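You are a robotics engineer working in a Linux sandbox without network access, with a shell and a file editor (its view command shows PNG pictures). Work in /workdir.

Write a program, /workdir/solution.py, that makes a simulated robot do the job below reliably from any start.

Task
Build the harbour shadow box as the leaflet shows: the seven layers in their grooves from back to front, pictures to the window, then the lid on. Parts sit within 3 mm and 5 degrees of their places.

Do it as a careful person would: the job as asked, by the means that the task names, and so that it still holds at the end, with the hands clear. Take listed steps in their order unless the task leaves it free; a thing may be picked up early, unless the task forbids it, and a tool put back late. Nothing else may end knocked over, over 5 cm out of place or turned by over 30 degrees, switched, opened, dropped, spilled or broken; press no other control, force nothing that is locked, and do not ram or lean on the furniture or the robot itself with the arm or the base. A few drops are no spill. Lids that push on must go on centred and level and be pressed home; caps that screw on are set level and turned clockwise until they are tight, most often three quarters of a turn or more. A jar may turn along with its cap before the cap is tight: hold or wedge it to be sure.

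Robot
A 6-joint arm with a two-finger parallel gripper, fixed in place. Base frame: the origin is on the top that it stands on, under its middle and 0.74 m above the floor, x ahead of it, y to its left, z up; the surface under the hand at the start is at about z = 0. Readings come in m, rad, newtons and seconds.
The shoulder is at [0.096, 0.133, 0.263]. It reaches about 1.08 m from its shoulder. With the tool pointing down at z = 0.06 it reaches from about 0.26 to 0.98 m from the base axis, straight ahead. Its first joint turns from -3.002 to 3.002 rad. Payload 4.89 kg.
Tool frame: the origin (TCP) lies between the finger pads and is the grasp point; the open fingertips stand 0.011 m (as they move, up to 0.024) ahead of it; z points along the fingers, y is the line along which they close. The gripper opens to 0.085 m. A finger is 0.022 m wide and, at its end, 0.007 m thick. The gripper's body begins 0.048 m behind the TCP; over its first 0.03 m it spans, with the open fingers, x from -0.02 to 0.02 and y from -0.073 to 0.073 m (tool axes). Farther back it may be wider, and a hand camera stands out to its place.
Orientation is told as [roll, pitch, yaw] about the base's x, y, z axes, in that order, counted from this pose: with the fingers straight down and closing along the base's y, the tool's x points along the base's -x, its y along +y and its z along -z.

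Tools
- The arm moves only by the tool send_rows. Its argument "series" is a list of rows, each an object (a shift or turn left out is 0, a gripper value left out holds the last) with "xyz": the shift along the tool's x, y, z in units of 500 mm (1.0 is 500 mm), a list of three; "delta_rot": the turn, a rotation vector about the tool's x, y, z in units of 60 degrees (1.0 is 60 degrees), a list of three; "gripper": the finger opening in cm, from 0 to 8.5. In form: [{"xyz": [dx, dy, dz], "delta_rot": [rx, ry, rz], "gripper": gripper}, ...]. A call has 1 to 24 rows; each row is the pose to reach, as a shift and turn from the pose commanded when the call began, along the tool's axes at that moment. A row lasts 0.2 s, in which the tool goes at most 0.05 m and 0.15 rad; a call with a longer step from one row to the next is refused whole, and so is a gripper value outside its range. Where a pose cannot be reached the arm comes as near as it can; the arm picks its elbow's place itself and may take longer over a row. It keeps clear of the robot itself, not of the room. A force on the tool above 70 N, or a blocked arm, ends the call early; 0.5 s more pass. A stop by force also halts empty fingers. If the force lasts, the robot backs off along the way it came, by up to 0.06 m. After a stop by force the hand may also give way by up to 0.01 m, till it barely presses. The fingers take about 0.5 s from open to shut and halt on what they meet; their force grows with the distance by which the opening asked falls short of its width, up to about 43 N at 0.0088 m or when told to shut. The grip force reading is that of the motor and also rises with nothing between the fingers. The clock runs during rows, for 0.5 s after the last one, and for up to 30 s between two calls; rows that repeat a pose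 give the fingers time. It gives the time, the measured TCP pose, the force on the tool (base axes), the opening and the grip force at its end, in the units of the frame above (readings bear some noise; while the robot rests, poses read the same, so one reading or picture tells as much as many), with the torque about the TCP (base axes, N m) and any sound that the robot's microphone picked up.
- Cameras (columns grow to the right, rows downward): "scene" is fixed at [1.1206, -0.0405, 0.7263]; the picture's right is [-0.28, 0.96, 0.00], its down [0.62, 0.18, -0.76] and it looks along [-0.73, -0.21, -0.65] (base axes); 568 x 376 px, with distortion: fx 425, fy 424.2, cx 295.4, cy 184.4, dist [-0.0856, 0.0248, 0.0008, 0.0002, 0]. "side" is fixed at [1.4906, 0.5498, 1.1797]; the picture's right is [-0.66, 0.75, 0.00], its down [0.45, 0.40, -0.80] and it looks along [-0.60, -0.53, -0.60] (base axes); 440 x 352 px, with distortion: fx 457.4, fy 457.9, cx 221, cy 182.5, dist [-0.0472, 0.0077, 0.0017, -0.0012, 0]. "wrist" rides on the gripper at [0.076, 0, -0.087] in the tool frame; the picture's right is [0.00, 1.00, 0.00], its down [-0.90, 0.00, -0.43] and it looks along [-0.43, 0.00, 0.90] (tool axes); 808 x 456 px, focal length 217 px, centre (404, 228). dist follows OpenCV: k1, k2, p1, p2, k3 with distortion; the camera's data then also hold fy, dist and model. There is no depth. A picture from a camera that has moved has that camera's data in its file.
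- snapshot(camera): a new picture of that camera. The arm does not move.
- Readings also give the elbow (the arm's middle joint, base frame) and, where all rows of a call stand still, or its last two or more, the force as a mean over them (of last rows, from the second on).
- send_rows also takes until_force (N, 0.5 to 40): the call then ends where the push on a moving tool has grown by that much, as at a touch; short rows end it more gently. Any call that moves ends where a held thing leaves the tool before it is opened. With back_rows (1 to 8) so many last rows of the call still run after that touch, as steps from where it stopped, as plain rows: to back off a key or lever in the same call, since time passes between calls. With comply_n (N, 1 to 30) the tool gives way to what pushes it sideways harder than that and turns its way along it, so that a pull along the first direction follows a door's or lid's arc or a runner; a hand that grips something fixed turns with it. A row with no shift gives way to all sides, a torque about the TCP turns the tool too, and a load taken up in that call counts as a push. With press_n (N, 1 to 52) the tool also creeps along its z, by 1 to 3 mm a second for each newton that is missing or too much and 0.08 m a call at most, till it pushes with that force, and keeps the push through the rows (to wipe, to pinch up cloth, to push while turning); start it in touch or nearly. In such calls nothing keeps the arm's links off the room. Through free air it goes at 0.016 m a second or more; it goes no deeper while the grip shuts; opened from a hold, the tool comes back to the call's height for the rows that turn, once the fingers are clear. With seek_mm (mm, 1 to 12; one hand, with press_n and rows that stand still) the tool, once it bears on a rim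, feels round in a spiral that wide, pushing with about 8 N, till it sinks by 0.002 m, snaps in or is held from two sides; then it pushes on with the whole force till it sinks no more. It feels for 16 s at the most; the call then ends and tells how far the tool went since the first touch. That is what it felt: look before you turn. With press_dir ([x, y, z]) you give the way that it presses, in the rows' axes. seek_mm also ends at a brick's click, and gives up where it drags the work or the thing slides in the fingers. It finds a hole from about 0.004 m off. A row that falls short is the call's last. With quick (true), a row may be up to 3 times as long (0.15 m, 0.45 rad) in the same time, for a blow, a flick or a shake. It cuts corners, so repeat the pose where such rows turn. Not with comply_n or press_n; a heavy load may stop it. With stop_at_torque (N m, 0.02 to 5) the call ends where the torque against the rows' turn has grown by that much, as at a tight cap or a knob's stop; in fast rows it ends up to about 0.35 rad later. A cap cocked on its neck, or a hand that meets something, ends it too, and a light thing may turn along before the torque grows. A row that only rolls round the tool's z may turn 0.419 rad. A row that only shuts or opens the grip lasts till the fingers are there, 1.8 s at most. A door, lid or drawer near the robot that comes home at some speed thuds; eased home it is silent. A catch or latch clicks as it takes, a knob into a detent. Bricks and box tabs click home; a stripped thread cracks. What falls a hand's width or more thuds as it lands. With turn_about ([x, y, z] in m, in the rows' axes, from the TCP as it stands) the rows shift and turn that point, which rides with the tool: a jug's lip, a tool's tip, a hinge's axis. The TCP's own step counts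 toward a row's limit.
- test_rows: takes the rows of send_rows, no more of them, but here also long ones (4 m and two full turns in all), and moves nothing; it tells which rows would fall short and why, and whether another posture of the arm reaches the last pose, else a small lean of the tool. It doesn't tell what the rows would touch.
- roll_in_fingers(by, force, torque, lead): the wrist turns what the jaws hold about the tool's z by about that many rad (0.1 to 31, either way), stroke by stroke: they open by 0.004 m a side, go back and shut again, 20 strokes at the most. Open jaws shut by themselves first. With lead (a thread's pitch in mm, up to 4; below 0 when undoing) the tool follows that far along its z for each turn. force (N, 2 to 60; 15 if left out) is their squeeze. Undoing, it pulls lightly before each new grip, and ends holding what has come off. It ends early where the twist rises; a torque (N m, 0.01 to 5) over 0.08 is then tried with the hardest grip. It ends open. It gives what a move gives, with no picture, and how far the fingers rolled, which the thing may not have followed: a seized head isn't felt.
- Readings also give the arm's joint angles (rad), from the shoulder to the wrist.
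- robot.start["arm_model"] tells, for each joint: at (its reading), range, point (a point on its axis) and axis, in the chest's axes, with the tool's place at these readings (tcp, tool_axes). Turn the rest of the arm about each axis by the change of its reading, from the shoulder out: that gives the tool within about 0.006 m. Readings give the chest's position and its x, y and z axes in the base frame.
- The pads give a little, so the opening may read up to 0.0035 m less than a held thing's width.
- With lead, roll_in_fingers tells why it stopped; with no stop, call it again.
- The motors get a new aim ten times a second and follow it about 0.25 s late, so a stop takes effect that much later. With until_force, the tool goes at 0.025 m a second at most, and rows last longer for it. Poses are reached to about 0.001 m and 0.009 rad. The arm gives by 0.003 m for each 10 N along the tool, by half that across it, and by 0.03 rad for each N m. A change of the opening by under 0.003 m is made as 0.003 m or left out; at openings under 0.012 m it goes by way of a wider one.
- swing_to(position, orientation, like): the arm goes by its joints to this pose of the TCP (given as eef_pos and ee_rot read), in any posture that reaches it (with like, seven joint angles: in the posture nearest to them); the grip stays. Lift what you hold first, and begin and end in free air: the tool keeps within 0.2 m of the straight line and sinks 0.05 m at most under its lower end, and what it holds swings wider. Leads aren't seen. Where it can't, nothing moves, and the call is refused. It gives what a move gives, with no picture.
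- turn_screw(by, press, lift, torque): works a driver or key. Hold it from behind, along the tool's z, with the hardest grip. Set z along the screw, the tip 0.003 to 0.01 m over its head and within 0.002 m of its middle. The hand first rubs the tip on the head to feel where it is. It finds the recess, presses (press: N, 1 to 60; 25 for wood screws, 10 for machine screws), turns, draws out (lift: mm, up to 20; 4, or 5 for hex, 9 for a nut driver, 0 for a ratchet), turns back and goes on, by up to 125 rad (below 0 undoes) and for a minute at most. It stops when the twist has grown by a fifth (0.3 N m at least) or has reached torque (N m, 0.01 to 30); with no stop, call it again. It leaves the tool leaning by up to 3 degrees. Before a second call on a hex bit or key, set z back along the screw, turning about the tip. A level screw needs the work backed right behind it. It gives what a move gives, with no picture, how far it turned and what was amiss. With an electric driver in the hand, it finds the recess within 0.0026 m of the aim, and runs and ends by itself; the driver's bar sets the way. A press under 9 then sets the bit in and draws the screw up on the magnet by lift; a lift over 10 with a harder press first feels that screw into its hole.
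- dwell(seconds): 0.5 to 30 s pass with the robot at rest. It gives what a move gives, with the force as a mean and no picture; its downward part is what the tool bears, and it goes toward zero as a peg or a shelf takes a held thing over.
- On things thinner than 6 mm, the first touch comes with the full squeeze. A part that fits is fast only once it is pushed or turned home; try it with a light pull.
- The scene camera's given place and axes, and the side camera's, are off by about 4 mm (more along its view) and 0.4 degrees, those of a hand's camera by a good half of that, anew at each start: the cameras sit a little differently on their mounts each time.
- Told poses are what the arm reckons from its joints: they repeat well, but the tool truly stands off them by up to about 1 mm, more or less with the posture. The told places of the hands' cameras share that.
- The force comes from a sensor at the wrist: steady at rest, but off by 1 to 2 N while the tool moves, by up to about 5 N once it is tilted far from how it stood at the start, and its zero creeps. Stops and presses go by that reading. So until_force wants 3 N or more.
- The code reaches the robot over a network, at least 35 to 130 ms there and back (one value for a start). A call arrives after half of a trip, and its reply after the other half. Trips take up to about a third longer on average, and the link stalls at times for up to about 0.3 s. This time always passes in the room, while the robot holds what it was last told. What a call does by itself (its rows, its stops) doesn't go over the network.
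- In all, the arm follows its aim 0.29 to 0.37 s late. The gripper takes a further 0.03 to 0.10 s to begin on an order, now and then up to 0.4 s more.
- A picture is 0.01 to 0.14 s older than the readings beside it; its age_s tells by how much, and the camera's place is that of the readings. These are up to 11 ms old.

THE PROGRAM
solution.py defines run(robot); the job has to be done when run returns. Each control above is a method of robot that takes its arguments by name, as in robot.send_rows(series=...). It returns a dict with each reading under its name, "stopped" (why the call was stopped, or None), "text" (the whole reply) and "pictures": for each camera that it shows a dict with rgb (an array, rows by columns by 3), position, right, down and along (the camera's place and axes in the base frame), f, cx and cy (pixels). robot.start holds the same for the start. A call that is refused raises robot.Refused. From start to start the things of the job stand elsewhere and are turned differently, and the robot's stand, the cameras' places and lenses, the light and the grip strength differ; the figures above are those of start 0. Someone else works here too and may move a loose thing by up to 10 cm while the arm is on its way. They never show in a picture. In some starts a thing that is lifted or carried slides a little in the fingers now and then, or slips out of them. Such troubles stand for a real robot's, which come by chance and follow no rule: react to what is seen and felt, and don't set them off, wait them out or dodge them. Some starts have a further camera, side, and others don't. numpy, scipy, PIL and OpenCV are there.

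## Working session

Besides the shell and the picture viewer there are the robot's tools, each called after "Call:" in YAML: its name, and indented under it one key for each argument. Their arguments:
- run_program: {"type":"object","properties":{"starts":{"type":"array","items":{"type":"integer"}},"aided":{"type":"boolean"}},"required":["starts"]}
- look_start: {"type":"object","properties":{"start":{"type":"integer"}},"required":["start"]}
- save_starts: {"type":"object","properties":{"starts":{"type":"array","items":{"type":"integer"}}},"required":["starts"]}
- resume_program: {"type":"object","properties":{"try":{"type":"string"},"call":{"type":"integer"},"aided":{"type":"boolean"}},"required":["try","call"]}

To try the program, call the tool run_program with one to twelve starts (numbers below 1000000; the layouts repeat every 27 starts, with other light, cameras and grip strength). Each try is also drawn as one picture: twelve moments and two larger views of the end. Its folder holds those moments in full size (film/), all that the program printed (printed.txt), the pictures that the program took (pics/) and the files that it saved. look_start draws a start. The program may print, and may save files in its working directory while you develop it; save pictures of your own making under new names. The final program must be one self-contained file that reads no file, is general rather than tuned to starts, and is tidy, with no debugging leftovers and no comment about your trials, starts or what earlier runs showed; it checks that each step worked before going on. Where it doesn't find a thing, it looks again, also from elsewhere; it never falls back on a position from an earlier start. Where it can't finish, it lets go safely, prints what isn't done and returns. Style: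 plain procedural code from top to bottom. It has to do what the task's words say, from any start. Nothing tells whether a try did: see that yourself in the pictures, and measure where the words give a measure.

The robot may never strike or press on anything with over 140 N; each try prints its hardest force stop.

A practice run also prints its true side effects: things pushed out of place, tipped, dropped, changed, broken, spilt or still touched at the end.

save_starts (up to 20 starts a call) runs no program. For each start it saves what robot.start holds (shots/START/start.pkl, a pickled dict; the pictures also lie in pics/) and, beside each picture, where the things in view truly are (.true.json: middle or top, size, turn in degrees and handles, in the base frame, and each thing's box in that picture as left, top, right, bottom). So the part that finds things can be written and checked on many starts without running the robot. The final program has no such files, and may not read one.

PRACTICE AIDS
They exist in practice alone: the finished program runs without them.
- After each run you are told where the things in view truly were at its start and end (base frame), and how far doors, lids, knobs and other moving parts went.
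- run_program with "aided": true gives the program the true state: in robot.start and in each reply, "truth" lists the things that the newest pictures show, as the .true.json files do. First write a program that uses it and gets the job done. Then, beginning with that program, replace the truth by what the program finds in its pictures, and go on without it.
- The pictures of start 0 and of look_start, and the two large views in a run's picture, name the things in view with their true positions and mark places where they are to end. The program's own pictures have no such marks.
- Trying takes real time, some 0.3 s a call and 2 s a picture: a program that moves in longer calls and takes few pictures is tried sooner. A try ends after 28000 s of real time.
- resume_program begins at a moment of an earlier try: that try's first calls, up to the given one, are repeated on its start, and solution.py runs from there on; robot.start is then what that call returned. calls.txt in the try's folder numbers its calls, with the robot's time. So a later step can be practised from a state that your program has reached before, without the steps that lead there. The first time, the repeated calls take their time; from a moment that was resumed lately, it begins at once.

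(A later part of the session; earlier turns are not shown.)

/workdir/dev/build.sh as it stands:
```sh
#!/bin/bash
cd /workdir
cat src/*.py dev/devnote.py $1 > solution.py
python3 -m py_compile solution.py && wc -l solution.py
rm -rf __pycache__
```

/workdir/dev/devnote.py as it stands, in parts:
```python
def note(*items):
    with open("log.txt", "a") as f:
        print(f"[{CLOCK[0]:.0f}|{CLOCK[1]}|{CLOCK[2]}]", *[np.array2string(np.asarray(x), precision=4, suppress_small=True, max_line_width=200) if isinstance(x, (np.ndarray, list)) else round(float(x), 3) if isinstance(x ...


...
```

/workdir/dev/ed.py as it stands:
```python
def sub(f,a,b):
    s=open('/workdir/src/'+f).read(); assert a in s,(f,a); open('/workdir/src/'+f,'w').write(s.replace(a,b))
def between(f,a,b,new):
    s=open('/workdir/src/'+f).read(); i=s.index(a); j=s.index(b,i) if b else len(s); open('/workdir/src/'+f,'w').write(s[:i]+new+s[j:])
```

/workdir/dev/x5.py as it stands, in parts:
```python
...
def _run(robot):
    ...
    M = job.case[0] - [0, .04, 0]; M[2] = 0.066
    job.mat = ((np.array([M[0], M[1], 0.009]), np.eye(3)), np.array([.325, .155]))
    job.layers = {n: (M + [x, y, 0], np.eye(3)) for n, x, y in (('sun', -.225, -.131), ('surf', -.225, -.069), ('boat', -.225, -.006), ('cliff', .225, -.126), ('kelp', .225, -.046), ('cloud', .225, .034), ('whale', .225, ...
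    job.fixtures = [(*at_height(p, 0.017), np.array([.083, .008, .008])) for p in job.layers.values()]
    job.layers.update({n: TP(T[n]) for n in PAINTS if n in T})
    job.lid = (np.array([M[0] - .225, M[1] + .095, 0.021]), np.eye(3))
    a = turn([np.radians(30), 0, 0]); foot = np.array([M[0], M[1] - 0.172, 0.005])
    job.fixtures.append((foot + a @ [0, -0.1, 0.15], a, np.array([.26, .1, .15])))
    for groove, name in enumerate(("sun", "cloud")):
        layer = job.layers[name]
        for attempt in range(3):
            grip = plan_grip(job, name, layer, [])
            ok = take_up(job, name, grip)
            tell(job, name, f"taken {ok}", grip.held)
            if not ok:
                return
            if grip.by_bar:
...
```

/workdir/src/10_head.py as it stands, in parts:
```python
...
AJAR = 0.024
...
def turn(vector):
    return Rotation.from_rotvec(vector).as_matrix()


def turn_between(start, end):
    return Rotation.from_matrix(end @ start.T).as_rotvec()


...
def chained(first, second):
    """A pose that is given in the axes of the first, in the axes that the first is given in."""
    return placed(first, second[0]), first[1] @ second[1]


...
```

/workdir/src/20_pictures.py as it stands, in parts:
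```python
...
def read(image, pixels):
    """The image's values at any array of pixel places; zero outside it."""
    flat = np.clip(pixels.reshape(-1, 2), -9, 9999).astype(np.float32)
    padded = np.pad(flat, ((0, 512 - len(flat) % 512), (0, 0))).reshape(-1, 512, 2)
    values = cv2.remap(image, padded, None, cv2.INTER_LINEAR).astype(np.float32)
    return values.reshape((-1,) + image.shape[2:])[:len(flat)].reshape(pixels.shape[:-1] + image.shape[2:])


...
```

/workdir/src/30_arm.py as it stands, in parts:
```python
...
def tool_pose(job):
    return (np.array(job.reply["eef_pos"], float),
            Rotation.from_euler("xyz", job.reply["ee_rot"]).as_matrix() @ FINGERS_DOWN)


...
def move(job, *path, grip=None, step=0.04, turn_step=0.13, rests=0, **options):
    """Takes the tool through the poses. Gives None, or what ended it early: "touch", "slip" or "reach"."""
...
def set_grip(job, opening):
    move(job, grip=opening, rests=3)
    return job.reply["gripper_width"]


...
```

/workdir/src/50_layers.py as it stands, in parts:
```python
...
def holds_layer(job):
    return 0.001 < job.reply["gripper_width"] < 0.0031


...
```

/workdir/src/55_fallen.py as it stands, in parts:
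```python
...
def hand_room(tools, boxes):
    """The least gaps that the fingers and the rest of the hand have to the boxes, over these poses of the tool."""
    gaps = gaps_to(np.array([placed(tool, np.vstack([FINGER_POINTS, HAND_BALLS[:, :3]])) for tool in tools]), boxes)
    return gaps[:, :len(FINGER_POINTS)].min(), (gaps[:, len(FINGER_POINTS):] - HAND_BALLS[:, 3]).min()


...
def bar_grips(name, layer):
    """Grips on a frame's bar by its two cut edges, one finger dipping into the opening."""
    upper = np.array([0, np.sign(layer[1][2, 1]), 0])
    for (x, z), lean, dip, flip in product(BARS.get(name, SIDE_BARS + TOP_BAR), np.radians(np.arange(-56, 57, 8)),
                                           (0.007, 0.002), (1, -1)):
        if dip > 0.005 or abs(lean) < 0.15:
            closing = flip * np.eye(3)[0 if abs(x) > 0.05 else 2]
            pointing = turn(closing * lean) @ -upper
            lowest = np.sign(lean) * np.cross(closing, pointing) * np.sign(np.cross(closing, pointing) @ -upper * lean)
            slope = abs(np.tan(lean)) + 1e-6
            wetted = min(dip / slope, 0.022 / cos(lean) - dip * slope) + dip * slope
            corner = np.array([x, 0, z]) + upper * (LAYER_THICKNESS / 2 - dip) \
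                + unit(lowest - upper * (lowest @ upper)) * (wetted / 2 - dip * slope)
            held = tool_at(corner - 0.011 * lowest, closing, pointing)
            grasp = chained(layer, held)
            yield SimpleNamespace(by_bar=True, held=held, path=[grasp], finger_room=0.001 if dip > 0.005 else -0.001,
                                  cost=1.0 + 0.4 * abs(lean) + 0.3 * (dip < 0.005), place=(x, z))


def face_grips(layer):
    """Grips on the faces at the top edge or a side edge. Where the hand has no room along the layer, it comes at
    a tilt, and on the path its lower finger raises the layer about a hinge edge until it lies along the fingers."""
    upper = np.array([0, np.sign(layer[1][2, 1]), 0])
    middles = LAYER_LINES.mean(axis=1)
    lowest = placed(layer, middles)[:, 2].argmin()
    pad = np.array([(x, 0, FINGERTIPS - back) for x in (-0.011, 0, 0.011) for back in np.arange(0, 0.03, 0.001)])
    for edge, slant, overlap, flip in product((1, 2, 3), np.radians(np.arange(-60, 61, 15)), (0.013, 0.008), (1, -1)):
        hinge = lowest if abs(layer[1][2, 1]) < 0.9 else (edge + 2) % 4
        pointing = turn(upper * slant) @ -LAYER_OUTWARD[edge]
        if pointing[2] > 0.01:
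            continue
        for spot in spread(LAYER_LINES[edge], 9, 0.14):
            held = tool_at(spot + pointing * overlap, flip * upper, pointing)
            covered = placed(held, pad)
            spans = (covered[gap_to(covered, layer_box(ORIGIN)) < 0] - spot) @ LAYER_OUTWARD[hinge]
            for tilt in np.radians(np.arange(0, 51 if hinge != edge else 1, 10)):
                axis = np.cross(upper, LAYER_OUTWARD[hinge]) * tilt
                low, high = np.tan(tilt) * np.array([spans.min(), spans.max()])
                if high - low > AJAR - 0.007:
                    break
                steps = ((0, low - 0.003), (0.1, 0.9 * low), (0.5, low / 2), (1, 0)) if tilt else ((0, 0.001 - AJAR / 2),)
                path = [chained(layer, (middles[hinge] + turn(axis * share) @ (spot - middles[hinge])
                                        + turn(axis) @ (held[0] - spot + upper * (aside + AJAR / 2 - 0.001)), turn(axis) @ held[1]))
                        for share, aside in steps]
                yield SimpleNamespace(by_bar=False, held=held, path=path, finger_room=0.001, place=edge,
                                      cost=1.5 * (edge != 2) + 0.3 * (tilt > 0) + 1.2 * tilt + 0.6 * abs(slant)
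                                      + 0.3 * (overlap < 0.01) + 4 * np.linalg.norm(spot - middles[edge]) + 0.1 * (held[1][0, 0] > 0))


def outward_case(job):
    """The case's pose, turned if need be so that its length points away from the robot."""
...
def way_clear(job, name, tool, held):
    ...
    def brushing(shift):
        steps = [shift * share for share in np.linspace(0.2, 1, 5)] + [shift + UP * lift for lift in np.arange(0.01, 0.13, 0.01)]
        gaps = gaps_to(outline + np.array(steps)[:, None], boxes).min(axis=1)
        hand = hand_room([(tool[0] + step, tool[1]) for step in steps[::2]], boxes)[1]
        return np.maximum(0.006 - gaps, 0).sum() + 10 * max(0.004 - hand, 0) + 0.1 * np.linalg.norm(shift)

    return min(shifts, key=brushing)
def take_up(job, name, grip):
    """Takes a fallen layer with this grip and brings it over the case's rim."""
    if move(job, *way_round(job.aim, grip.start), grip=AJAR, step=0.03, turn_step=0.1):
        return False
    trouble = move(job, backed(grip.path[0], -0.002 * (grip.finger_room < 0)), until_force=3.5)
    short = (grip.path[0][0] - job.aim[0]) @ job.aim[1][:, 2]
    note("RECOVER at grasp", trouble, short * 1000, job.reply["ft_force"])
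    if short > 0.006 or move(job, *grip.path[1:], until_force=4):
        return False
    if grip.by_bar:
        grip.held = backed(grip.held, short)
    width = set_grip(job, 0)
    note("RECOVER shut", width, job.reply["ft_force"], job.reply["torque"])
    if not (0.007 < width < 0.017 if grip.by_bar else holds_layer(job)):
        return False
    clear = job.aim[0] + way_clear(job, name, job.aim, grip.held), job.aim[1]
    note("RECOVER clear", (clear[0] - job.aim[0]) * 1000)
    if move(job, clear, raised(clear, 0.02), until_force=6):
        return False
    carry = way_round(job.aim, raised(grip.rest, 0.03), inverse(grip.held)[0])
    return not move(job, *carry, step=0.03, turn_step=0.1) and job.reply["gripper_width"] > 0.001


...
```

```bash
cd /workdir; cut -c1-250 runs/020_start0/log.txt; cat runs/020_start0/calls.txt | tail -12 | cut -c1-200
```

```text
[103|4|2] RECOVER grip 243 48 4 1 2.571 [6.0188 9.9271] [ 0.0647  0.     -0.0373] [-0.866  0.    -0.5  ] [-0.866  -0.2113 -0.4532] -0.255
[116|7|2] RECOVER at grasp None 0.0 [0.5 1.9 0.8]
[119|9|2] RECOVER shut 0.004 [ 1.1 13.9  0.1] [ 0.89 -0.11  0.25]
[119|11|4] TRUE taken False ([0.253, -0.408, 0.077], -180.0, 110, [0.022, 0.132])
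[119|11|4]    off [-0.758  -2.1518 -2.0305]
66 100.8 s snapshot
67 102.8 s send_rows
68 102.9 s snapshot
69 103.0 s snapshot
70 106.0 s test_rows
71 111.4 s send_rows
72 113.9 s send_rows
73 116.0 s send_rows
74 117.3 s send_rows
75 118.8 s send_rows
76 118.8 s snapshot
77 118.9 s snapshot
```

View /workdir/runs/020_start0/film.png

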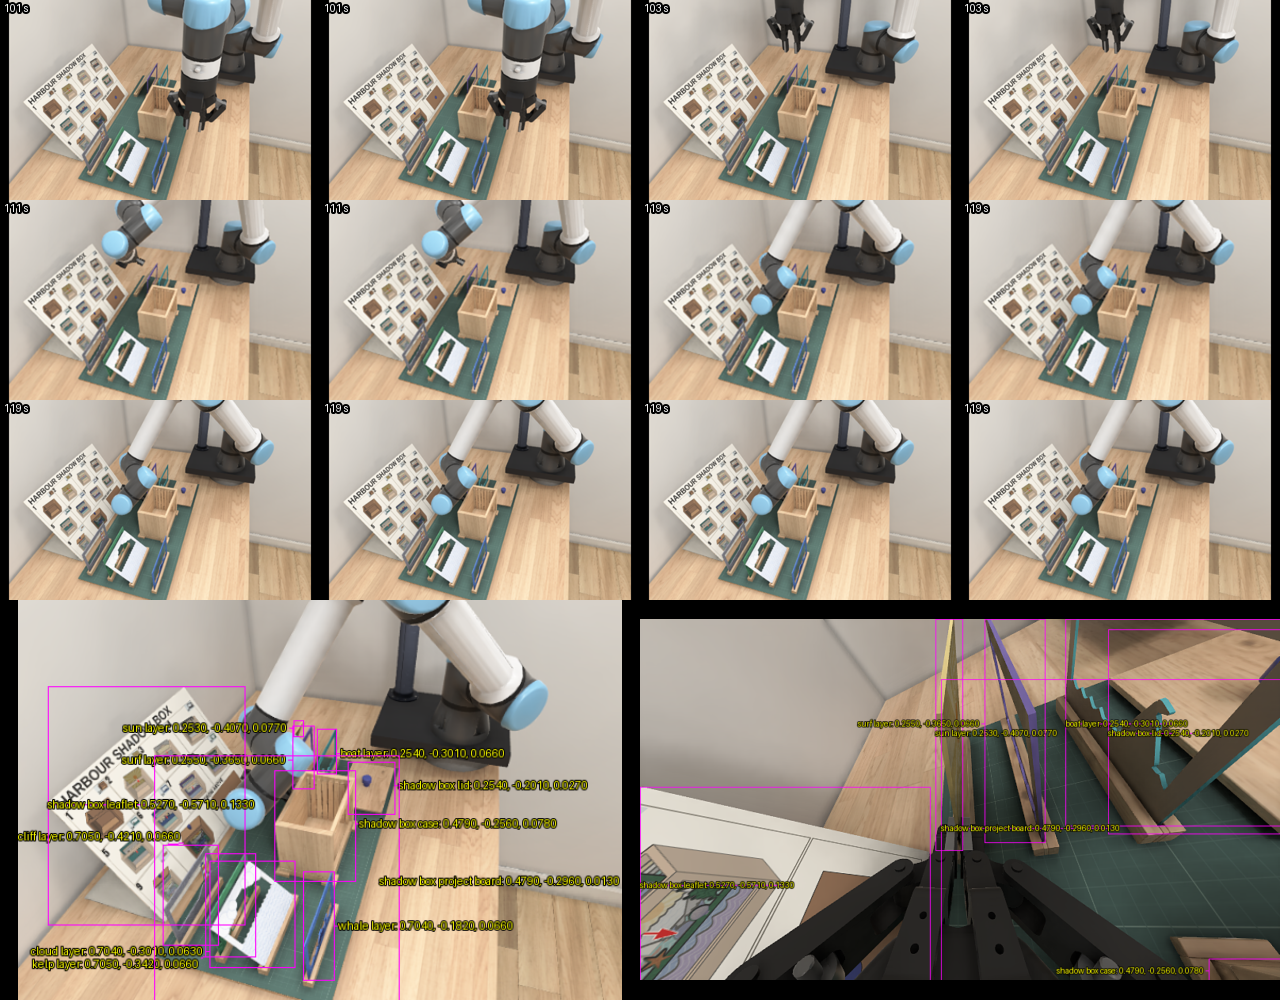

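```bash
cd /workdir; cat > /tmp/e.py <<'EOF'
exec(open('/workdir/dev/ed.py').read())
sub('55_fallen.py','''    width = set_grip(job, 0)
    note("RECOVER shut", width, job.reply["ft_force"], job.reply["torque"])
    if not (0.007 < width < 0.017 if grip.by_bar else holds_layer(job)):
        return False
''','''    before = job.aim
    move(job, grip=0, rests=8, comply_n=3)
    job.aim, width = tool_pose(job), job.reply["gripper_width"]
    note("RECOVER shut", width, job.reply["ft_force"], job.reply["torque"], (job.aim[0] - before[0]) * 1000, turn_between(before[1], job.aim[1]), job.reply["text"][:300])
    if not (0.007 < width < 0.017 if grip.by_bar else 0.001 < width < 0.006):
        return False
''')
EOF
python3 /tmp/e.py; dev/build.sh dev/x5.py
```

```text
1407 solution.py
```

Call:
resume_program:
  try: "015_start0"
  call: 66
  aided: true

```text
start 0: the program ran to its end; ended at 257 s after 74 calls; force stops 0; side effects: none; picture: runs/021_start0/film.png
truly, at the start (base frame, m): sun layer middle [0.254, -0.426, 0.066], turned -180.0 degrees; cloud layer middle [0.704, -0.261, 0.066], turned -180.0 degrees; cliff layer middle [0.704, -0.421, 0.066], turned -180.0 degrees; boat layer middle [0.254, -0.301, 0.066], turned -180.0 degrees; whale layer middle [0.704, -0.181, 0.066], turned -180.0 degrees; surf layer middle [0.254, -0.364, 0.066], turned -180.0 degrees; kelp layer middle [0.704, -0.341, 0.066], turned -180.0 degrees; shadow box lid middle [0.254, -0.2, 0.027], turned -180.0 degrees; shadow box case middle [0.479, -0.255, 0.078], turned -180.0 degrees
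truly, at the end (base frame, m): sun layer middle [0.479, -0.294, 0.082], turned -180.0 degrees; cloud layer middle [0.479, -0.281, 0.082], turned -180.0 degrees; cliff layer middle [0.705, -0.421, 0.066], turned -180.0 degrees; boat layer middle [0.254, -0.301, 0.066], turned -180.0 degrees; whale layer middle [0.704, -0.181, 0.066], turned -180.0 degrees; surf layer middle [0.254, -0.364, 0.066], turned -180.0 degrees; kelp layer middle [0.704, -0.342, 0.066], turned -180.0 degrees; shadow box lid middle [0.254, -0.201, 0.027], turned -180.0 degrees; shadow box case middle [0.479, -0.255, 0.078], turned -180.0 degrees; shadow box project board middle [0.479, -0.295, 0.013], turned -180.0 degrees; shadow box leaflet middle [0.527, -0.571, 0.133], turned 179.0 degrees
```

```bash
cd /workdir; cut -c1-330 runs/021_start0/log.txt
```

```text
[103|4|2] RECOVER grip 243 48 4 1 2.571 [6.0188 9.9271] [ 0.0647  0.     -0.0373] [-0.866  0.    -0.5  ] [-0.866  -0.2113 -0.4532] -0.255
[116|7|2] RECOVER at grasp None 0.0 [0.5 1.9 0.8]
[120|9|2] RECOVER shut 0.002 [-0.8  4.1  0.5] [ 0.08 -0.22  0.3 ] [-0.4263  4.7578 -0.9052] [ 0.109  -0.0003 -0.0165] time_s: 119.8
eef_pos: [0.3391, -0.4165, 0.0558]
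ee_rot: [-0.597, 0.962, -0.525]
ft_force: [-0.8, 4.1, 0.5]
mean force: [-0.15, 6.55, 0.29]
torque: [0.08, -0.22, 0.3]
gripper_width: 0.0019
grip_force: 36.9
joint angles: [-0.88, 0.803, 0.0, 1.723, 1.773, 2.436, -0.311]
elbow: [0.26, -0.2309, 0.559]
j
[120|9|2] RECOVER clear [ 0.  0. 20.]
[133|14|4] TRUE taken True ([0.479, -0.255, 0.231], -125.0, 90, [0.173, 0.289])
[133|14|4]    off [-0.938  -0.2983 -2.1276]
[136|16|4] STOP [ 0.5288 -0.1853  0.1794] [0.002 1.065 0.955] [-1.   1.3  2.3] 0.002 36.7 stopped in row 1: the force on the tool changed by as much a
[136|16|4] RECOVER stood [ 0.0508 -0.3684  1.18  ] [-1.   1.3  2.3] [-0.16 -0.06  0.27]
[144|21|6] TRUE anew ([0.477, -0.256, 0.204], -126.0, 90, [0.147, 0.261])
[144|21|6]    off [-2.107   0.6047  2.226 ]
[146|24|8] TRUE hover ([0.476, -0.274, 0.223], -165.0, 90, [0.165, 0.28])
[146|24|8]    off [-2.6069  1.32    2.4242]
[155|28|8] lowered None [ 0.4812 -0.2941  0.1728] [ 0.5 -4.   2.1] [-0.1  -0.08  0.06]
[159|31|8] RECOVER grip 260 0 bar [0.0705 0.0105] 1.112 [19.6206 17.2592] [ 0.0705 -0.003   0.0094] [ 0.     -0.9613 -0.2756] [ 0.    -0.454 -0.891] 1.571
[171|34|8] RECOVER at grasp None 0.0 [-0.6 -0.1  0.6]
[174|35|8] RECOVER shut 0.01 [-0.7 -0.5  1. ] [ 0.09 -0.09  0.09] [-0.4     0.1755  0.5015] [ 0.0032 -0.0018 -0.0029] time_s: 173.8
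eef_pos: [0.7741, -0.2978, 0.0891]
ee_rot: [-0.002, 0.468, 1.567]
ft_force: [-0.7, -0.5, 1.0]
mean force: [-0.77, -0.48, 0.9]
torque: [0.09, -0.09, 0.09]
gripper_width: 0.0099
grip_force: 43.1
joint angles: [-0.442, 0.878, 0.0, 1.386, 2.478, 1.99, -2.054]
elbow: [0.3589, -0.133, 0.534]
[174|35|8] RECOVER clear [ 0. 24. 20.]
[191|41|10] TRUE taken True ([0.505, -0.22, 0.175], -33.0, 0, [0.174, 0.177])
[191|41|10]    off [-0.0086 -1.7879  1.3146]
[193|42|10] STOP [ 0.4538 -0.1688  0.1688] [-0.001 -0.279 -2.148] [-0.3 -0.4 -0.3] 0.01 42.7 stopped in row 1: the force on the tool changed by as much a
[193|42|10] RECOVER laid touch [ 0.0146 -0.3003  1.1977] [-0.3 -0.4 -0.3] [ 0.07 -0.05  0.03]
[198|45|10] laid at [ 0.504  -0.2205  0.1475]
[198|47|12] TRUE laid ([0.505, -0.22, 0.148], -33.0, 0, [0.147, 0.149])
[198|48|12] RECOVER grip 1698 0 1 2 0.1 [ 9.9105 22.0907] [0.    0.    0.044] [ 0.  0. -1.] [-0.5446 -0.8387  0.    ] -0.576
[214|51|12] RECOVER at grasp None 0.0 [-0.9  2.8  1.3]
[217|52|12] RECOVER shut 0.002 [-1.   2.9  1.8] [ 0.19 -0.23  0.45] [-0.3355  0.0704 -0.2   ] [-0.0018  0.0012  0.002 ] time_s: 216.9
eef_pos: [0.5417, -0.1629, 0.1478]
ee_rot: [-1.573, 0.0, -0.574]
ft_force: [-1.0, 2.9, 1.8]
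mean force: [-0.96, 2.75, 1.8]
torque: [0.19, -0.23, 0.45]
gripper_width: 0.0019
grip_force: 36.7
joint angles: [-0.154, 0.888, 0.0, 1.492, 0.806, 2.723, 1.574]
elbow: [0.3869, -0.0441, 0.531]
j
[217|52|12] RECOVER clear [ 0.  0. 20.]
[229|57|14] TRUE taken True ([0.478, -0.254, 0.233], 54.0, 90, [0.175, 0.29])
[229|57|14]    off [-0.2083 -0.9401 -0.0057]
[233|59|14] STOP [ 0.4788 -0.2549  0.2728] [-0.003  0.     0.944] [-0.1 -0.3  1.1] 0.002 36.7 stopped in row 1: the force on the tool changed by as much a
[233|59|14] RECOVER stood [-0.2 -0.4  1.3] [-0.1 -0.3  1.1] [ 0.07 -0.03  0.01]
[237|64|16] TRUE anew ([0.478, -0.254, 0.205], 55.0, 90, [0.148, 0.262])
[237|64|16]    off [ 0.6157 -0.4199  1.0012]
[245|68|18] TRUE hover ([0.48, -0.273, 0.223], -165.0, 90, [0.165, 0.28])
[245|68|18]    off [1.4026 0.6506 1.0996]
[254|72|18] lowered None [ 0.4781 -0.2806  0.1677] [ 1.5 -4.   2.6] [-0.08  0.02 -0.04]
```

```bash
cd /workdir; python3 - <<'EOF'
exec(open('/workdir/dev/ed.py').read())
sub('55_fallen.py',', job.reply["text"][:300])',')')
EOF
dev/build.sh dev/x5.py; for s in 1 2 3 4 5 6 7 8 9; do tail -1 runs/015_start$s/calls.txt; grep TRUE runs/015_start$s/log.txt | sed -e "s/.*'name': '\([a-z]*\).*'centre': \(\[[^]]*\]\).*'yaw': \([-0-9.]*\).*'tilt': \([-0-9.]*\).*/  \1 \2 \3 \4/" | cut -c1-100; done
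```

```text
1407 solution.py
68 107.4 s snapshot
  sun [0.356, -0.331, 0.064] -176.0 105
  cloud [0.705, -0.3, 0.063] -180.0 43
68 104.0 s snapshot
  sun [0.253, -0.326, 0.064] -177.0 105
  cloud [0.757, -0.143, 0.061] 20.0 115
68 99.3 s snapshot
  sun [0.255, -0.473, 0.061] 180.0 38
  cloud [0.705, -0.219, 0.063] -180.0 137
68 101.7 s snapshot
  sun [0.255, -0.474, 0.052] -180.0 29
  cloud [0.705, -0.301, 0.063] -180.0 43
68 100.5 s snapshot
  sun [0.205, -0.342, 0.07] -180.0 125
  cloud [0.656, -0.25, 0.063] -180.0 43
68 101.5 s snapshot
  sun [0.205, -0.372, 0.026] 179.0 180
  cloud [0.733, -0.141, 0.065] 22.0 103
68 96.9 s snapshot
  sun [0.255, -0.422, 0.026] 180.0 180
  cloud [0.716, -0.27, 0.026] -179.0 0
68 97.7 s snapshot
  sun [0.255, -0.421, 0.026] 180.0 180
  cloud [0.703, -0.239, 0.026] -180.0 180
68 104.2 s snapshot
  sun [0.255, -0.421, 0.026] -180.0 180
  cloud [0.693, -0.279, 0.026] -180.0 0
```

Call:
resume_program:
  try: "015_start1"
  call: 66
  aided: true

```text
start 1: the program ran to its end; ended at 125 s after 10 calls; force stops 0; side effects: shadow sun is still touched; picture: runs/022_start1/film.png
truly, at the start (base frame, m): sun layer middle [0.254, -0.426, 0.066], turned -180.0 degrees; cloud layer middle [0.704, -0.261, 0.066], turned -180.0 degrees; cliff layer middle [0.704, -0.421, 0.066], turned -180.0 degrees; boat layer middle [0.254, -0.301, 0.066], turned -180.0 degrees; whale layer middle [0.704, -0.181, 0.066], turned -180.0 degrees; surf layer middle [0.254, -0.364, 0.066], turned -180.0 degrees; kelp layer middle [0.704, -0.341, 0.066], turned -180.0 degrees; shadow box lid middle [0.254, -0.2, 0.027], turned -180.0 degrees; shadow box case middle [0.479, -0.255, 0.078], turned -180.0 degrees
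truly, at the end (base frame, m): sun layer middle [0.336, -0.331, 0.073], turned -176.0 degrees; cloud layer middle [0.705, -0.3, 0.063], turned -180.0 degrees; cliff layer middle [0.704, -0.421, 0.066], turned -180.0 degrees; boat layer middle [0.254, -0.3, 0.066], turned -180.0 degrees; whale layer middle [0.704, -0.181, 0.066], turned -180.0 degrees; surf layer middle [0.254, -0.364, 0.066], turned -180.0 degrees; kelp layer middle [0.704, -0.342, 0.066], turned -180.0 degrees; shadow box lid middle [0.254, -0.2, 0.027], turned -180.0 degrees; shadow box case middle [0.479, -0.255, 0.078], turned -180.0 degrees; shadow box project board middle [0.479, -0.295, 0.013], turned -180.0 degrees; shadow box leaflet middle [0.461, -0.565, 0.133], turned -180.0 degrees
```

Call:
resume_program:
  try: "015_start3"
  call: 66
  aided: true

```text
start 3: the program ran to its end; ended at 111 s after 8 calls; force stops 0; side effects: none; picture: runs/023_start3/film.png
truly, at the start (base frame, m): sun layer middle [0.255, -0.427, 0.066], turned -180.0 degrees; cloud layer middle [0.705, -0.262, 0.066], turned -180.0 degrees; cliff layer middle [0.705, -0.422, 0.066], turned -180.0 degrees; boat layer middle [0.255, -0.302, 0.066], turned -180.0 degrees; whale layer middle [0.705, -0.182, 0.066], turned 180.0 degrees; surf layer middle [0.255, -0.365, 0.066], turned -180.0 degrees; kelp layer middle [0.705, -0.342, 0.066], turned -180.0 degrees; shadow box lid middle [0.255, -0.2, 0.027], turned -180.0 degrees; shadow box leaflet middle [0.475, -0.566, 0.133], turned 179.0 degrees; shadow box case middle [0.48, -0.255, 0.078], turned -180.0 degrees; shadow box project board middle [0.48, -0.295, 0.013], turned -180.0 degrees
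truly, at the end (base frame, m): sun layer middle [0.255, -0.473, 0.061], turned 180.0 degrees; cloud layer middle [0.705, -0.219, 0.063], turned -180.0 degrees; cliff layer middle [0.705, -0.422, 0.066], turned -180.0 degrees; boat layer middle [0.255, -0.302, 0.066], turned -180.0 degrees; whale layer middle [0.705, -0.178, 0.066], turned -180.0 degrees; surf layer middle [0.255, -0.365, 0.066], turned -180.0 degrees; kelp layer middle [0.705, -0.342, 0.066], turned -180.0 degrees; shadow box lid middle [0.255, -0.2, 0.027], turned -180.0 degrees; shadow box leaflet middle [0.475, -0.566, 0.133], turned 179.0 degrees; shadow box case middle [0.48, -0.255, 0.078], turned -180.0 degrees; shadow box project board middle [0.48, -0.295, 0.013], turned -180.0 degrees
```

Call:
resume_program:
  try: "015_start7"
  call: 66
  aided: true

```text
start 7: the program ran to its end; ended at 122 s after 12 calls; force stops 0; side effects: none; picture: runs/024_start7/film.png
truly, at the start (base frame, m): sun layer middle [0.255, -0.426, 0.066], turned -180.0 degrees; cloud layer middle [0.705, -0.261, 0.066], turned -180.0 degrees; cliff layer middle [0.705, -0.421, 0.066], turned -180.0 degrees; boat layer middle [0.255, -0.301, 0.066], turned -180.0 degrees; whale layer middle [0.705, -0.181, 0.066], turned 180.0 degrees; surf layer middle [0.255, -0.364, 0.066], turned -180.0 degrees; kelp layer middle [0.705, -0.341, 0.066], turned -180.0 degrees; shadow box lid middle [0.255, -0.2, 0.027], turned -180.0 degrees; shadow box case middle [0.48, -0.255, 0.078], turned -180.0 degrees; shadow box project board middle [0.48, -0.295, 0.013], turned -180.0 degrees
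truly, at the end (base frame, m): sun layer middle [0.241, -0.422, 0.026], turned 180.0 degrees; cloud layer middle [0.716, -0.27, 0.026], turned -179.0 degrees; cliff layer middle [0.705, -0.421, 0.066], turned 180.0 degrees; boat layer middle [0.255, -0.301, 0.066], turned 180.0 degrees; whale layer middle [0.705, -0.182, 0.066], turned 180.0 degrees; surf layer middle [0.255, -0.361, 0.066], turned 180.0 degrees; kelp layer middle [0.705, -0.342, 0.066], turned 180.0 degrees; shadow box lid middle [0.255, -0.2, 0.027], turned 180.0 degrees; shadow box case middle [0.48, -0.255, 0.078], turned 180.0 degrees; shadow box leaflet middle [0.486, -0.571, 0.133], turned 178.0 degrees; shadow box project board middle [0.48, -0.295, 0.013], turned 180.0 degrees
```

```bash
cd /workdir; for r in runs/02[2-4]_*; do echo == $r; grep -v "STOP.*force on" $r/log.txt | cut -c1-200; done
```

```text
== runs/022_start1
[109|4|2] RECOVER grip 189 0 1 2 0.0 [12.6225 15.553 ] [0.    0.    0.044] [ 0.  0. -1.] [ 0.0181 -0.2582 -0.9659] 0.07
[119|6|2] RECOVER at grasp None 0.0 [ 0.5 -1.1  0.7]
[122|7|2] RECOVER shut 0.002 [ 0.6 -1.5  0.6] [ 0.14  0.08 -0.04] [-1.1723  0.3432  1.017 ] [-0.0031 -0.0022 -0.0058]
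[122|7|2] RECOVER clear [-48.   0.  20.]
[125|10|4] TRUE taken False ([0.336, -0.331, 0.073], -176.0, 105, [0.018, 0.128])
[125|10|4]    off [ 0.7925 -0.3634 -0.9021]
== runs/023_start3
[101|4|2] RECOVER grip 472 0 1 2 0.551 [ 3.6937 14.311 ] [-0.0482  0.      0.0457] [ 0.5    0.    -0.866] [ 0.5     0.6824 -0.5332] -0.26
[111|6|2] STOP [ 0.212  -0.5177  0.2636] [ 0.681 -0.244 -0.347] [ 0.5  2.4 -2.1] 0.025 0.1 stopped in row 5: the arm was blocked (hand on something out
[111|6|2] Error LEANT [ 0.212  -0.5177  0.2636] [ 0.045 -0.187  0.645] ['the wrist leant on something, up to 51 N']
[111|8|4] TRUE taken False ([0.255, -0.473, 0.061], 180.0, 38, [0.025, 0.098])
[111|8|4]    off [  15.1763  -83.5901 -112.9784]
== runs/024_start7
[99|5|2] RECOVER grip 37 2 4 1 3.281 [ 4.567  11.1456] [0.068  0.     0.0205] [-1.  0.  0.] [-0.6428  0.     -0.766 ] 1.571
[113|8|2] RECOVER at grasp None 0.0 [-0.6 -2.7  0.1]
[122|10|2] RECOVER shut 0.0 [-0.7 -2.3 -0.6] [ 0.27  0.01 -0.23] [ 0.2382  0.98   -0.5661] [-0.     -0.0021 -0.0018]
[122|12|4] TRUE taken False ([0.241, -0.422, 0.026], 180.0, 180, [0.025, 0.027])
[122|12|4]    off [-35.965   57.7054  -1.0479]
```

```bash
cd /workdir; grep STOP runs/022_start1/log.txt | cut -c1-200; ls runs/024_start7/film runs/024_start7/pics; cat dev/vis.py; python3 - <<'EOF'
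import cv2,glob
a=[cv2.imread(p) for p in [sorted(glob.glob('/workdir/runs/022_start1/pics/*wrist.png'))[-1],sorted(glob.glob('/workdir/runs/024_start7/pics/*wrist.png'))[-1]]]
import numpy as np
cv2.imwrite('/workdir/v/a.png',cv2.resize(np.hstack(a),None,fx=.7,fy=.7,interpolation=cv2.INTER_AREA))
EOF
```

```text
[125|8|2] STOP [ 0.3339 -0.3127  0.1394] [-0.265 -0.002  0.064] [ 0.3 -2.4  0.7] 0.002 31.4 stopped in row 2: the force on the tool changed by as much a
runs/024_start7/film:
00_0s.png
01_16s.png
02_23s.png
03_36s.png
04_59s.png
05_72s.png
06_78s.png
07_91s.png
08_99s.png
09_113s.png
10_119s.png
11_122s.png

runs/024_start7/pics:
080_wrist.json
080_wrist.png
082_scene.json
082_scene.png
083_wrist.json
083_wrist.png
094_scene.json
094_scene.png
095_wrist.json
095_wrist.png
import numpy as np, cv2, pickle, json, glob
def proj(pic,P):
    P=np.asarray(P,float); d=P-np.asarray(pic['position'])
    z=d@np.asarray(pic['along']); x=d@np.asarray(pic['right'])/z; y=d@np.asarray(pic['down'])/z
    if 'dist' in pic:
        k1,k2,p1,p2,k3=pic['dist']; r2=x*x+y*y; g=1+k1*r2+k2*r2*r2+k3*r2**3
        x,y=x*g+2*p1*x*y+p2*(r2+2*x*x), y*g+p1*(r2+2*y*y)+2*p2*x*y
    return np.stack([pic['cx']+pic['f']*x,pic['cy']+pic.get('fy',pic['f'])*y],-1)
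def rect(pic,o,u,v,nu,nv,interp=cv2.INTER_CUBIC):
    U,V=np.meshgrid(np.arange(nu),np.arange(nv))
    P=np.asarray(o)+U[...,None]*np.asarray(u)+V[...,None]*np.asarray(v)
    m=proj(pic,P).astype(np.float32)
    return cv2.remap(np.ascontiguousarray(pic['rgb'][:,:,::-1]),m[...,0],m[...,1],interp)
def start(s): return pickle.load(open(f'/workdir/shots/{s}/start.pkl','rb'))
def truth(s):
    T={}
    for f in glob.glob(f'/workdir/shots/{s}/pics/*.true.json'):
        for t in json.load(open(f))['things']: T[t['name']]=t
    return T
def L(run,n): return pickle.load(open(glob.glob(f'/workdir/runs/{run}_*/{n}.pkl')[0],'rb'))
def tile(ims,n):
    ims=list(ims)
    while len(ims)%n: ims.append(np.zeros_like(ims[0]))
    return np.vstack([np.hstack(ims[i:i+n]) for i in range(0,len(ims),n)])
def ray(pic,u,v):
    d=np.asarray(pic['along'])+(u+.5-pic['cx'])/pic['f']*np.asarray(pic['right'])+(v+.5-pic['cy'])/pic['f']*np.asarray(pic['down'])
    return np.asarray(pic['position']),d/np.linalg.norm(d)
def tri(rays):
    A=sum(np.eye(3)-np.outer(d,d) for o,d in rays); b=sum((np.eye(3)-np.outer(d,d))@o for o,d in rays)
    return np.linalg.solve(A,b)
```

View /workdir/v/a.png

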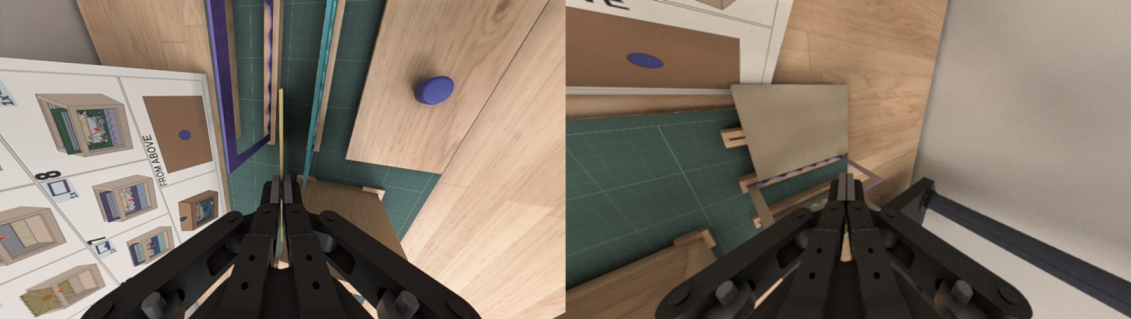

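```bash
cd /workdir; cat > /tmp/e.py <<'EOF'
exec(open('/workdir/dev/ed.py').read())
sub('55_fallen.py','''    for edge, slant, overlap, flip in product((1, 2, 3), np.radians(np.arange(-60, 61, 15)), (0.013, 0.008), (1, -1)):
        hinge = lowest if abs(layer[1][2, 1]) < 0.9 else (edge + 2) % 4
''','''    flat = abs(layer[1][2, 1]) > 0.9
    for edge, slant, overlap, flip in product((1, 2, 3), np.radians(np.arange(-60, 61, 15)), (0.014, 0.01), (1, -1)):
        hinge = (edge + 2) % 4 if flat else lowest
''')
sub('55_fallen.py','''                if high - low > AJAR - 0.007:
                    break
                steps = ((0, low - 0.003), (0.1, 0.9 * low), (0.5, low / 2), (1, 0)) if tilt else ((0, 0.001 - AJAR / 2),)
                path = [chained(layer, (middles[hinge] + turn(axis * share) @ (spot - middles[hinge])
                                        + turn(axis) @ (held[0] - spot + upper * (aside + AJAR / 2 - 0.001)), turn(axis) @ held[1]))
                        for share, aside in steps]
                yield SimpleNamespace(by_bar=False, held=held, path=path, finger_room=0.001, place=edge,
                                      cost=1.5 * (edge != 2) + 0.3 * (tilt > 0) + 1.2 * tilt + 0.6 * abs(slant)
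                                      + 0.3 * (overlap < 0.01) + 4 * np.linalg.norm(spot - middles[edge]) + 0.1 * (held[1][0, 0] > 0))
''','''                if high - low > AJAR - 0.007:
                    break
                ajar = tilt > 0 and not flat
                aside, stays = (low, AJAR / 2 - 0.001) if ajar else ((low + high) / 2, 0)
                path = [chained(layer, (middles[hinge] + turn(axis * share) @ (spot - middles[hinge])
                                        + turn(axis) @ (held[0] - spot + upper * (aside * (1 - share) + stays - 0.003 * (ajar and not share))),
                                        turn(axis) @ held[1]))
                        for share in ((0, 0.1, 0.5, 1) if tilt else (0,))]
                yield SimpleNamespace(by_bar=False, held=held, path=path, ajar=ajar, finger_room=0.001, place=edge,
                                      cost=1.5 * (edge != 2) + 0.3 * (tilt > 0) + 1.2 * tilt + 0.6 * abs(slant)
                                      + 0.3 * (overlap < 0.012) + 4 * np.linalg.norm(spot - middles[edge]) + 0.1 * (held[1][0, 0] > 0))
''')
sub('55_fallen.py','''path=[grasp], finger_room''','''path=[grasp], ajar=False, finger_room''')
sub('55_fallen.py','''        hand = hand_room([(tool[0] + step, tool[1]) for step in steps[::2]], boxes)[1]
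        return np.maximum(0.006 - gaps, 0).sum() + 10 * max(0.004 - hand, 0) + 0.1 * np.linalg.norm(shift)
''','''        room = np.array(hand_room([(tool[0] + step, tool[1]) for step in steps], boxes))
        return np.maximum(0.004 - gaps, 0).sum() + 10 * np.maximum(0.004 - room, 0).sum() + 0.2 * np.linalg.norm(shift)
''')
sub('55_fallen.py','''    if short > 0.006 or move(job, *grip.path[1:], until_force=4):
        return False
''','''    if short > 0.006:
        return False
    if len(grip.path) > 1:
        note("RECOVER wedge", set_grip(job, AJAR if grip.ajar else 0), job.reply["ft_force"], job.reply["torque"])
        if move(job, *grip.path[1:], until_force=4 if grip.ajar else 8):
            return False
''')
EOF
python3 /tmp/e.py; python3 - <<'EOF'
s=open('/workdir/dev/x5.py').read()
s=s.replace("    for groove, name in","    job.fixtures.append((foot + [0, -0.65, 0], np.eye(3), np.array([2, .5, 2])))\n    for groove, name in")
open('/workdir/dev/x5.py','w').write(s)
EOF
dev/build.sh dev/x5.py; cat dev/t25.py
```

```text
1415 solution.py
exec(open('/workdir/dev/cases.py').read())
import vis
def TP(c,yaw,tilt):
    R=turn(UP*np.radians(yaw))@turn([np.radians(tilt),0,0])
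    return np.array(c,float),np.stack([-R[:,0],R[:,2],R[:,1]],1)
def in_reach(job,*p): return True
def PLANJOB(run,name):
    job=JOB(run); job.robot=SimpleNamespace(start=vis.start(0)); job.aim=(np.array([.5,-.2,.33]),FINGERS_DOWN)
    M=job.case[0]-[0,.04,0]; M[2]=0.066; job.mat=((np.array([M[0],M[1],0.009]),np.eye(3)),np.array([.325,.155]))
    job.layers={n:(M+[x,y,0],np.eye(3)) for n,x,y in (('sun',-.225,-.131),('surf',-.225,-.069),('boat',-.225,-.006),('cliff',.225,-.126),('kelp',.225,-.046),('cloud',.225,.034),('whale',.225,.114))}
    job.fixtures=[(*at_height(p,0.017),np.array([.083,.008,.008])) for p in job.layers.values()]
    job.lid=(np.array([M[0]-.225,M[1]+.095,0.021]),np.eye(3))
    job.todo=job.todo[job.todo.index(name):]
    a=turn([np.radians(30),0,0]); foot=np.array([M[0],M[1]-0.172,0.005])
    job.fixtures.append((foot+a@[0,-0.1,0.15],a,np.array([.21,.1,.15])))
    return job
if __name__=='__main__':
  for run,name,c,yaw,tilt,sl in CASES:
    job=PLANJOB(run,name); t=time.time()
    print(run[-9:],name,tilt,end='')
    try: plan_grip(job,name,TP(c,yaw,tilt),[])
    except GiveUp as e: print(e)
  print(time.time()-t)
```

```bash
cd /workdir; sed -i 's/    return job$/    job.fixtures.append((foot+[0,-0.65,0],np.eye(3),np.array([2,.5,2])))\n    return job/' dev/t25.py; python3 dev/t25.py 2>&1 | cut -c1-170 | sed 's/RECOVER grip//'
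```

```text
15_start0 sun 125     183 40 4 1 2.735 [5.57 7.2 ] [ 0.06  0.   -0.04] [-0.87  0.   -0.5 ] [-0.87 -0.21 -0.45] -0.255
15_start0 cloud 43     243 0 bar [0.07 0.01] 1.112 [18.63 17.26] [ 0.07 -0.    0.01] [ 0.   -0.96 -0.28] [ 0.   -0.45 -0.89] 1.571
15_start1 sun 105     209 0 1 2 0.0 [12.2  13.93] [0.   0.   0.04] [ 0.  0. -1.] [ 0.02 -0.26 -0.97] 0.07
15_start1 cloud 43     240 0 bar [0.07 0.01] 1.112 [18.03 17.26] [ 0.07 -0.    0.01] [ 0.   -0.96 -0.28] [ 0.   -0.45 -0.89] 1.571
15_start2 sun 105     193 0 1 2 0.219 [15.98 15.65] [0.06 0.   0.04] [ 0.  0. -1.] [ 0.01 -0.26 -0.97] 0.052
15_start2 cloud 115     1705 0 1 2 0.0 [21.75 24.07] [0.   0.   0.04] [ 0.  0. -1.] [-0.14  0.4  -0.91] -2.793
15_start3 sun 38     346 0 4 2 1.457 [31.66 20.38] [-0.03  0.    0.04] [ 0.  0. -1.] [ 0.    0.04 -1.  ] 0.0
15_start3 cloud 137     193 0 bar [0.07 0.01] 1.056 [14.72 12.65] [0.07 0.   0.01] [ 0.    0.99 -0.14] [-0.    0.57 -0.82] -1.571
15_start4 sun 29     146 0 4 2 1.854 [31.46  5.38] [-0.03  0.    0.04] [ 0.  0. -1.] [-0.    0.19 -0.98] 0.0
15_start4 cloud 43     221 0 bar [0.07 0.01] 1.091 [16.32 11.41] [ 0.07 -0.    0.01] [ 0.   -0.99 -0.14] [ 0.   -0.57 -0.82] 1.571
15_start5 sun 125     171 35 4 1 2.656 [5.57 8.51] [ 0.06  0.   -0.04] [-0.87  0.   -0.5 ] [-0.87 -0.21 -0.45] -0.255
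15_start5 cloud 43     264 0 bar [0.07 0.01] 1.112 [18.23 17.26] [ 0.07 -0.    0.01] [ 0.   -0.96 -0.28] [ 0.   -0.45 -0.89] 1.571
15_start6 sun 180     9 2 4 3 3.563 [1.34 9.78] [-0.07  0.   -0.03] [1. 0. 0.] [ 0.64 -0.01 -0.77] -1.588
15_start6 cloud 103     1158 0 1 2 0.109 [13.46 20.33] [-0.03  0.    0.04] [ 0.  0. -1.] [-0.08  0.21 -0.97] -2.758
15_start7 sun 180     11 4 4 1 3.634 [1.34 7.92] [0.07 0.   0.02] [-1.  0.  0.] [-0.64  0.   -0.77] 1.571
15_start7 cloud 0     16 0 bar [0.07 0.01] 1.356 [ 4.06 13.75] [0.07 0.   0.01] [ 0.   -0.99  0.14] [ 0.   -0.14 -0.99] 1.588
15_start8 sun 180     8 4 4 1 3.634 [1.34 7.92] [0.07 0.   0.02] [-1.  0.  0.] [-0.64  0.   -0.77] 1.571
15_start8 cloud 180     14 0 bar [0.07 0.01] 1.093 [11.   11.38] [0.07 0.   0.01] [0.   0.99 0.14] [-0.    0.14 -0.99] -1.571
15_start9 sun 180     8 4 4 1 3.634 [1.34 7.92] [0.07 0.   0.02] [-1.  0.  0.] [-0.64  0.   -0.77] 1.571
15_start9 cloud 0     11 0 bar [0.07 0.01] 1.112 [ 9.44 14.13] [ 0.07 -0.    0.01] [ 0.   -0.96  0.28] [ 0.   -0.28 -0.96] 1.571
_start123 sun 10     46 0 4 3 2.638 [12.64 13.91] [-0.06  0.    0.  ] [1. 0. 0.] [ 0.73  0.26 -0.63] -1.001
_start124 whale 192     46 0 bar [0.07 0.03] 1.112 [ 4.27 17.26] [0.07 0.   0.03] [0.   0.96 0.28] [ 0.    0.07 -1.  ] 1.571
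_start125 kelp 0     38 0 bar [0.07 0.03] 1.288 [ 1.06 17.26] [ 0.07 -0.    0.03] [ 0.   -0.96 -0.28] [ 0.    0.28 -0.96] 1.571
_start127 cliff 180     18 0 bar [0.07 0.03] 1.112 [11.   17.26] [0.07 0.   0.03] [0.   0.96 0.28] [ 0.    0.28 -0.96] -1.571
_start131 kelp 0     38 0 bar [0.07 0.03] 1.288 [ 1.06 17.26] [ 0.07 -0.    0.03] [ 0.   -0.96 -0.28] [ 0.    0.28 -0.96] 1.571
1.9846298694610596
```

Call:
resume_program:
  try: "015_start1"
  call: 66
  aided: true

```text
start 1: the program ran to its end; ended at 253 s after 71 calls; force stops 0; side effects: none; picture: runs/025_start1/film.png
truly, at the start (base frame, m): sun layer middle [0.254, -0.426, 0.066], turned -180.0 degrees; cloud layer middle [0.704, -0.261, 0.066], turned -180.0 degrees; cliff layer middle [0.704, -0.421, 0.066], turned -180.0 degrees; boat layer middle [0.254, -0.301, 0.066], turned -180.0 degrees; whale layer middle [0.704, -0.181, 0.066], turned -180.0 degrees; surf layer middle [0.254, -0.364, 0.066], turned -180.0 degrees; kelp layer middle [0.704, -0.341, 0.066], turned -180.0 degrees; shadow box lid middle [0.254, -0.2, 0.027], turned -180.0 degrees; shadow box case middle [0.479, -0.255, 0.078], turned -180.0 degrees
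truly, at the end (base frame, m): sun layer middle [0.479, -0.294, 0.082], turned -180.0 degrees; cloud layer middle [0.479, -0.281, 0.082], turned 180.0 degrees; cliff layer middle [0.704, -0.421, 0.066], turned -180.0 degrees; boat layer middle [0.254, -0.301, 0.066], turned -180.0 degrees; whale layer middle [0.704, -0.181, 0.066], turned -180.0 degrees; surf layer middle [0.254, -0.364, 0.066], turned -180.0 degrees; kelp layer middle [0.704, -0.342, 0.066], turned -180.0 degrees; shadow box lid middle [0.254, -0.2, 0.027], turned -180.0 degrees; shadow box case middle [0.479, -0.255, 0.078], turned 180.0 degrees; shadow box project board middle [0.479, -0.295, 0.013], turned -180.0 degrees; shadow box leaflet middle [0.461, -0.565, 0.133], turned -180.0 degrees
```

Call:
resume_program:
  try: "015_start3"
  call: 66
  aided: true

```text
start 3: the program ran to its end; ended at 122 s after 12 calls; force stops 0; side effects: none; picture: runs/026_start3/film.png
truly, at the start (base frame, m): sun layer middle [0.255, -0.427, 0.066], turned -180.0 degrees; cloud layer middle [0.705, -0.262, 0.066], turned -180.0 degrees; cliff layer middle [0.705, -0.422, 0.066], turned -180.0 degrees; boat layer middle [0.255, -0.302, 0.066], turned -180.0 degrees; whale layer middle [0.705, -0.182, 0.066], turned 180.0 degrees; surf layer middle [0.255, -0.365, 0.066], turned -180.0 degrees; kelp layer middle [0.705, -0.342, 0.066], turned -180.0 degrees; shadow box lid middle [0.255, -0.2, 0.027], turned -180.0 degrees; shadow box leaflet middle [0.475, -0.566, 0.133], turned 179.0 degrees; shadow box case middle [0.48, -0.255, 0.078], turned -180.0 degrees; shadow box project board middle [0.48, -0.295, 0.013], turned -180.0 degrees
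truly, at the end (base frame, m): sun layer middle [0.256, -0.423, 0.066], turned -180.0 degrees; cloud layer middle [0.705, -0.219, 0.063], turned 180.0 degrees; cliff layer middle [0.705, -0.422, 0.066], turned -180.0 degrees; boat layer middle [0.255, -0.302, 0.066], turned -180.0 degrees; whale layer middle [0.705, -0.178, 0.066], turned -180.0 degrees; surf layer middle [0.255, -0.365, 0.066], turned -180.0 degrees; kelp layer middle [0.705, -0.342, 0.066], turned -180.0 degrees; shadow box lid middle [0.255, -0.2, 0.027], turned -180.0 degrees; shadow box leaflet middle [0.475, -0.566, 0.133], turned 179.0 degrees; shadow box case middle [0.48, -0.255, 0.078], turned -180.0 degrees; shadow box project board middle [0.48, -0.295, 0.013], turned -180.0 degrees
```

Call:
resume_program:
  try: "015_start7"
  call: 66
  aided: true

```text
start 7: the program ran to its end; ended at 172 s after 51 calls; force stops 0; side effects: none; picture: runs/027_start7/film.png
truly, at the start (base frame, m): sun layer middle [0.255, -0.426, 0.066], turned -180.0 degrees; cloud layer middle [0.705, -0.261, 0.066], turned -180.0 degrees; cliff layer middle [0.705, -0.421, 0.066], turned -180.0 degrees; boat layer middle [0.255, -0.301, 0.066], turned -180.0 degrees; whale layer middle [0.705, -0.181, 0.066], turned 180.0 degrees; surf layer middle [0.255, -0.364, 0.066], turned -180.0 degrees; kelp layer middle [0.705, -0.341, 0.066], turned -180.0 degrees; shadow box lid middle [0.255, -0.2, 0.027], turned -180.0 degrees; shadow box case middle [0.48, -0.255, 0.078], turned -180.0 degrees; shadow box project board middle [0.48, -0.295, 0.013], turned -180.0 degrees
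truly, at the end (base frame, m): sun layer middle [0.48, -0.294, 0.082], turned -180.0 degrees; cloud layer middle [0.716, -0.27, 0.026], turned -179.0 degrees; cliff layer middle [0.705, -0.421, 0.066], turned 180.0 degrees; boat layer middle [0.255, -0.301, 0.066], turned 180.0 degrees; whale layer middle [0.705, -0.181, 0.066], turned 180.0 degrees; surf layer middle [0.255, -0.361, 0.066], turned 180.0 degrees; kelp layer middle [0.705, -0.342, 0.066], turned 180.0 degrees; shadow box lid middle [0.255, -0.2, 0.027], turned 180.0 degrees; shadow box case middle [0.48, -0.255, 0.078], turned -180.0 degrees; shadow box project board middle [0.48, -0.295, 0.013], turned 180.0 degrees; shadow box leaflet middle [0.486, -0.571, 0.133], turned 178.0 degrees
EXCEPTION
```

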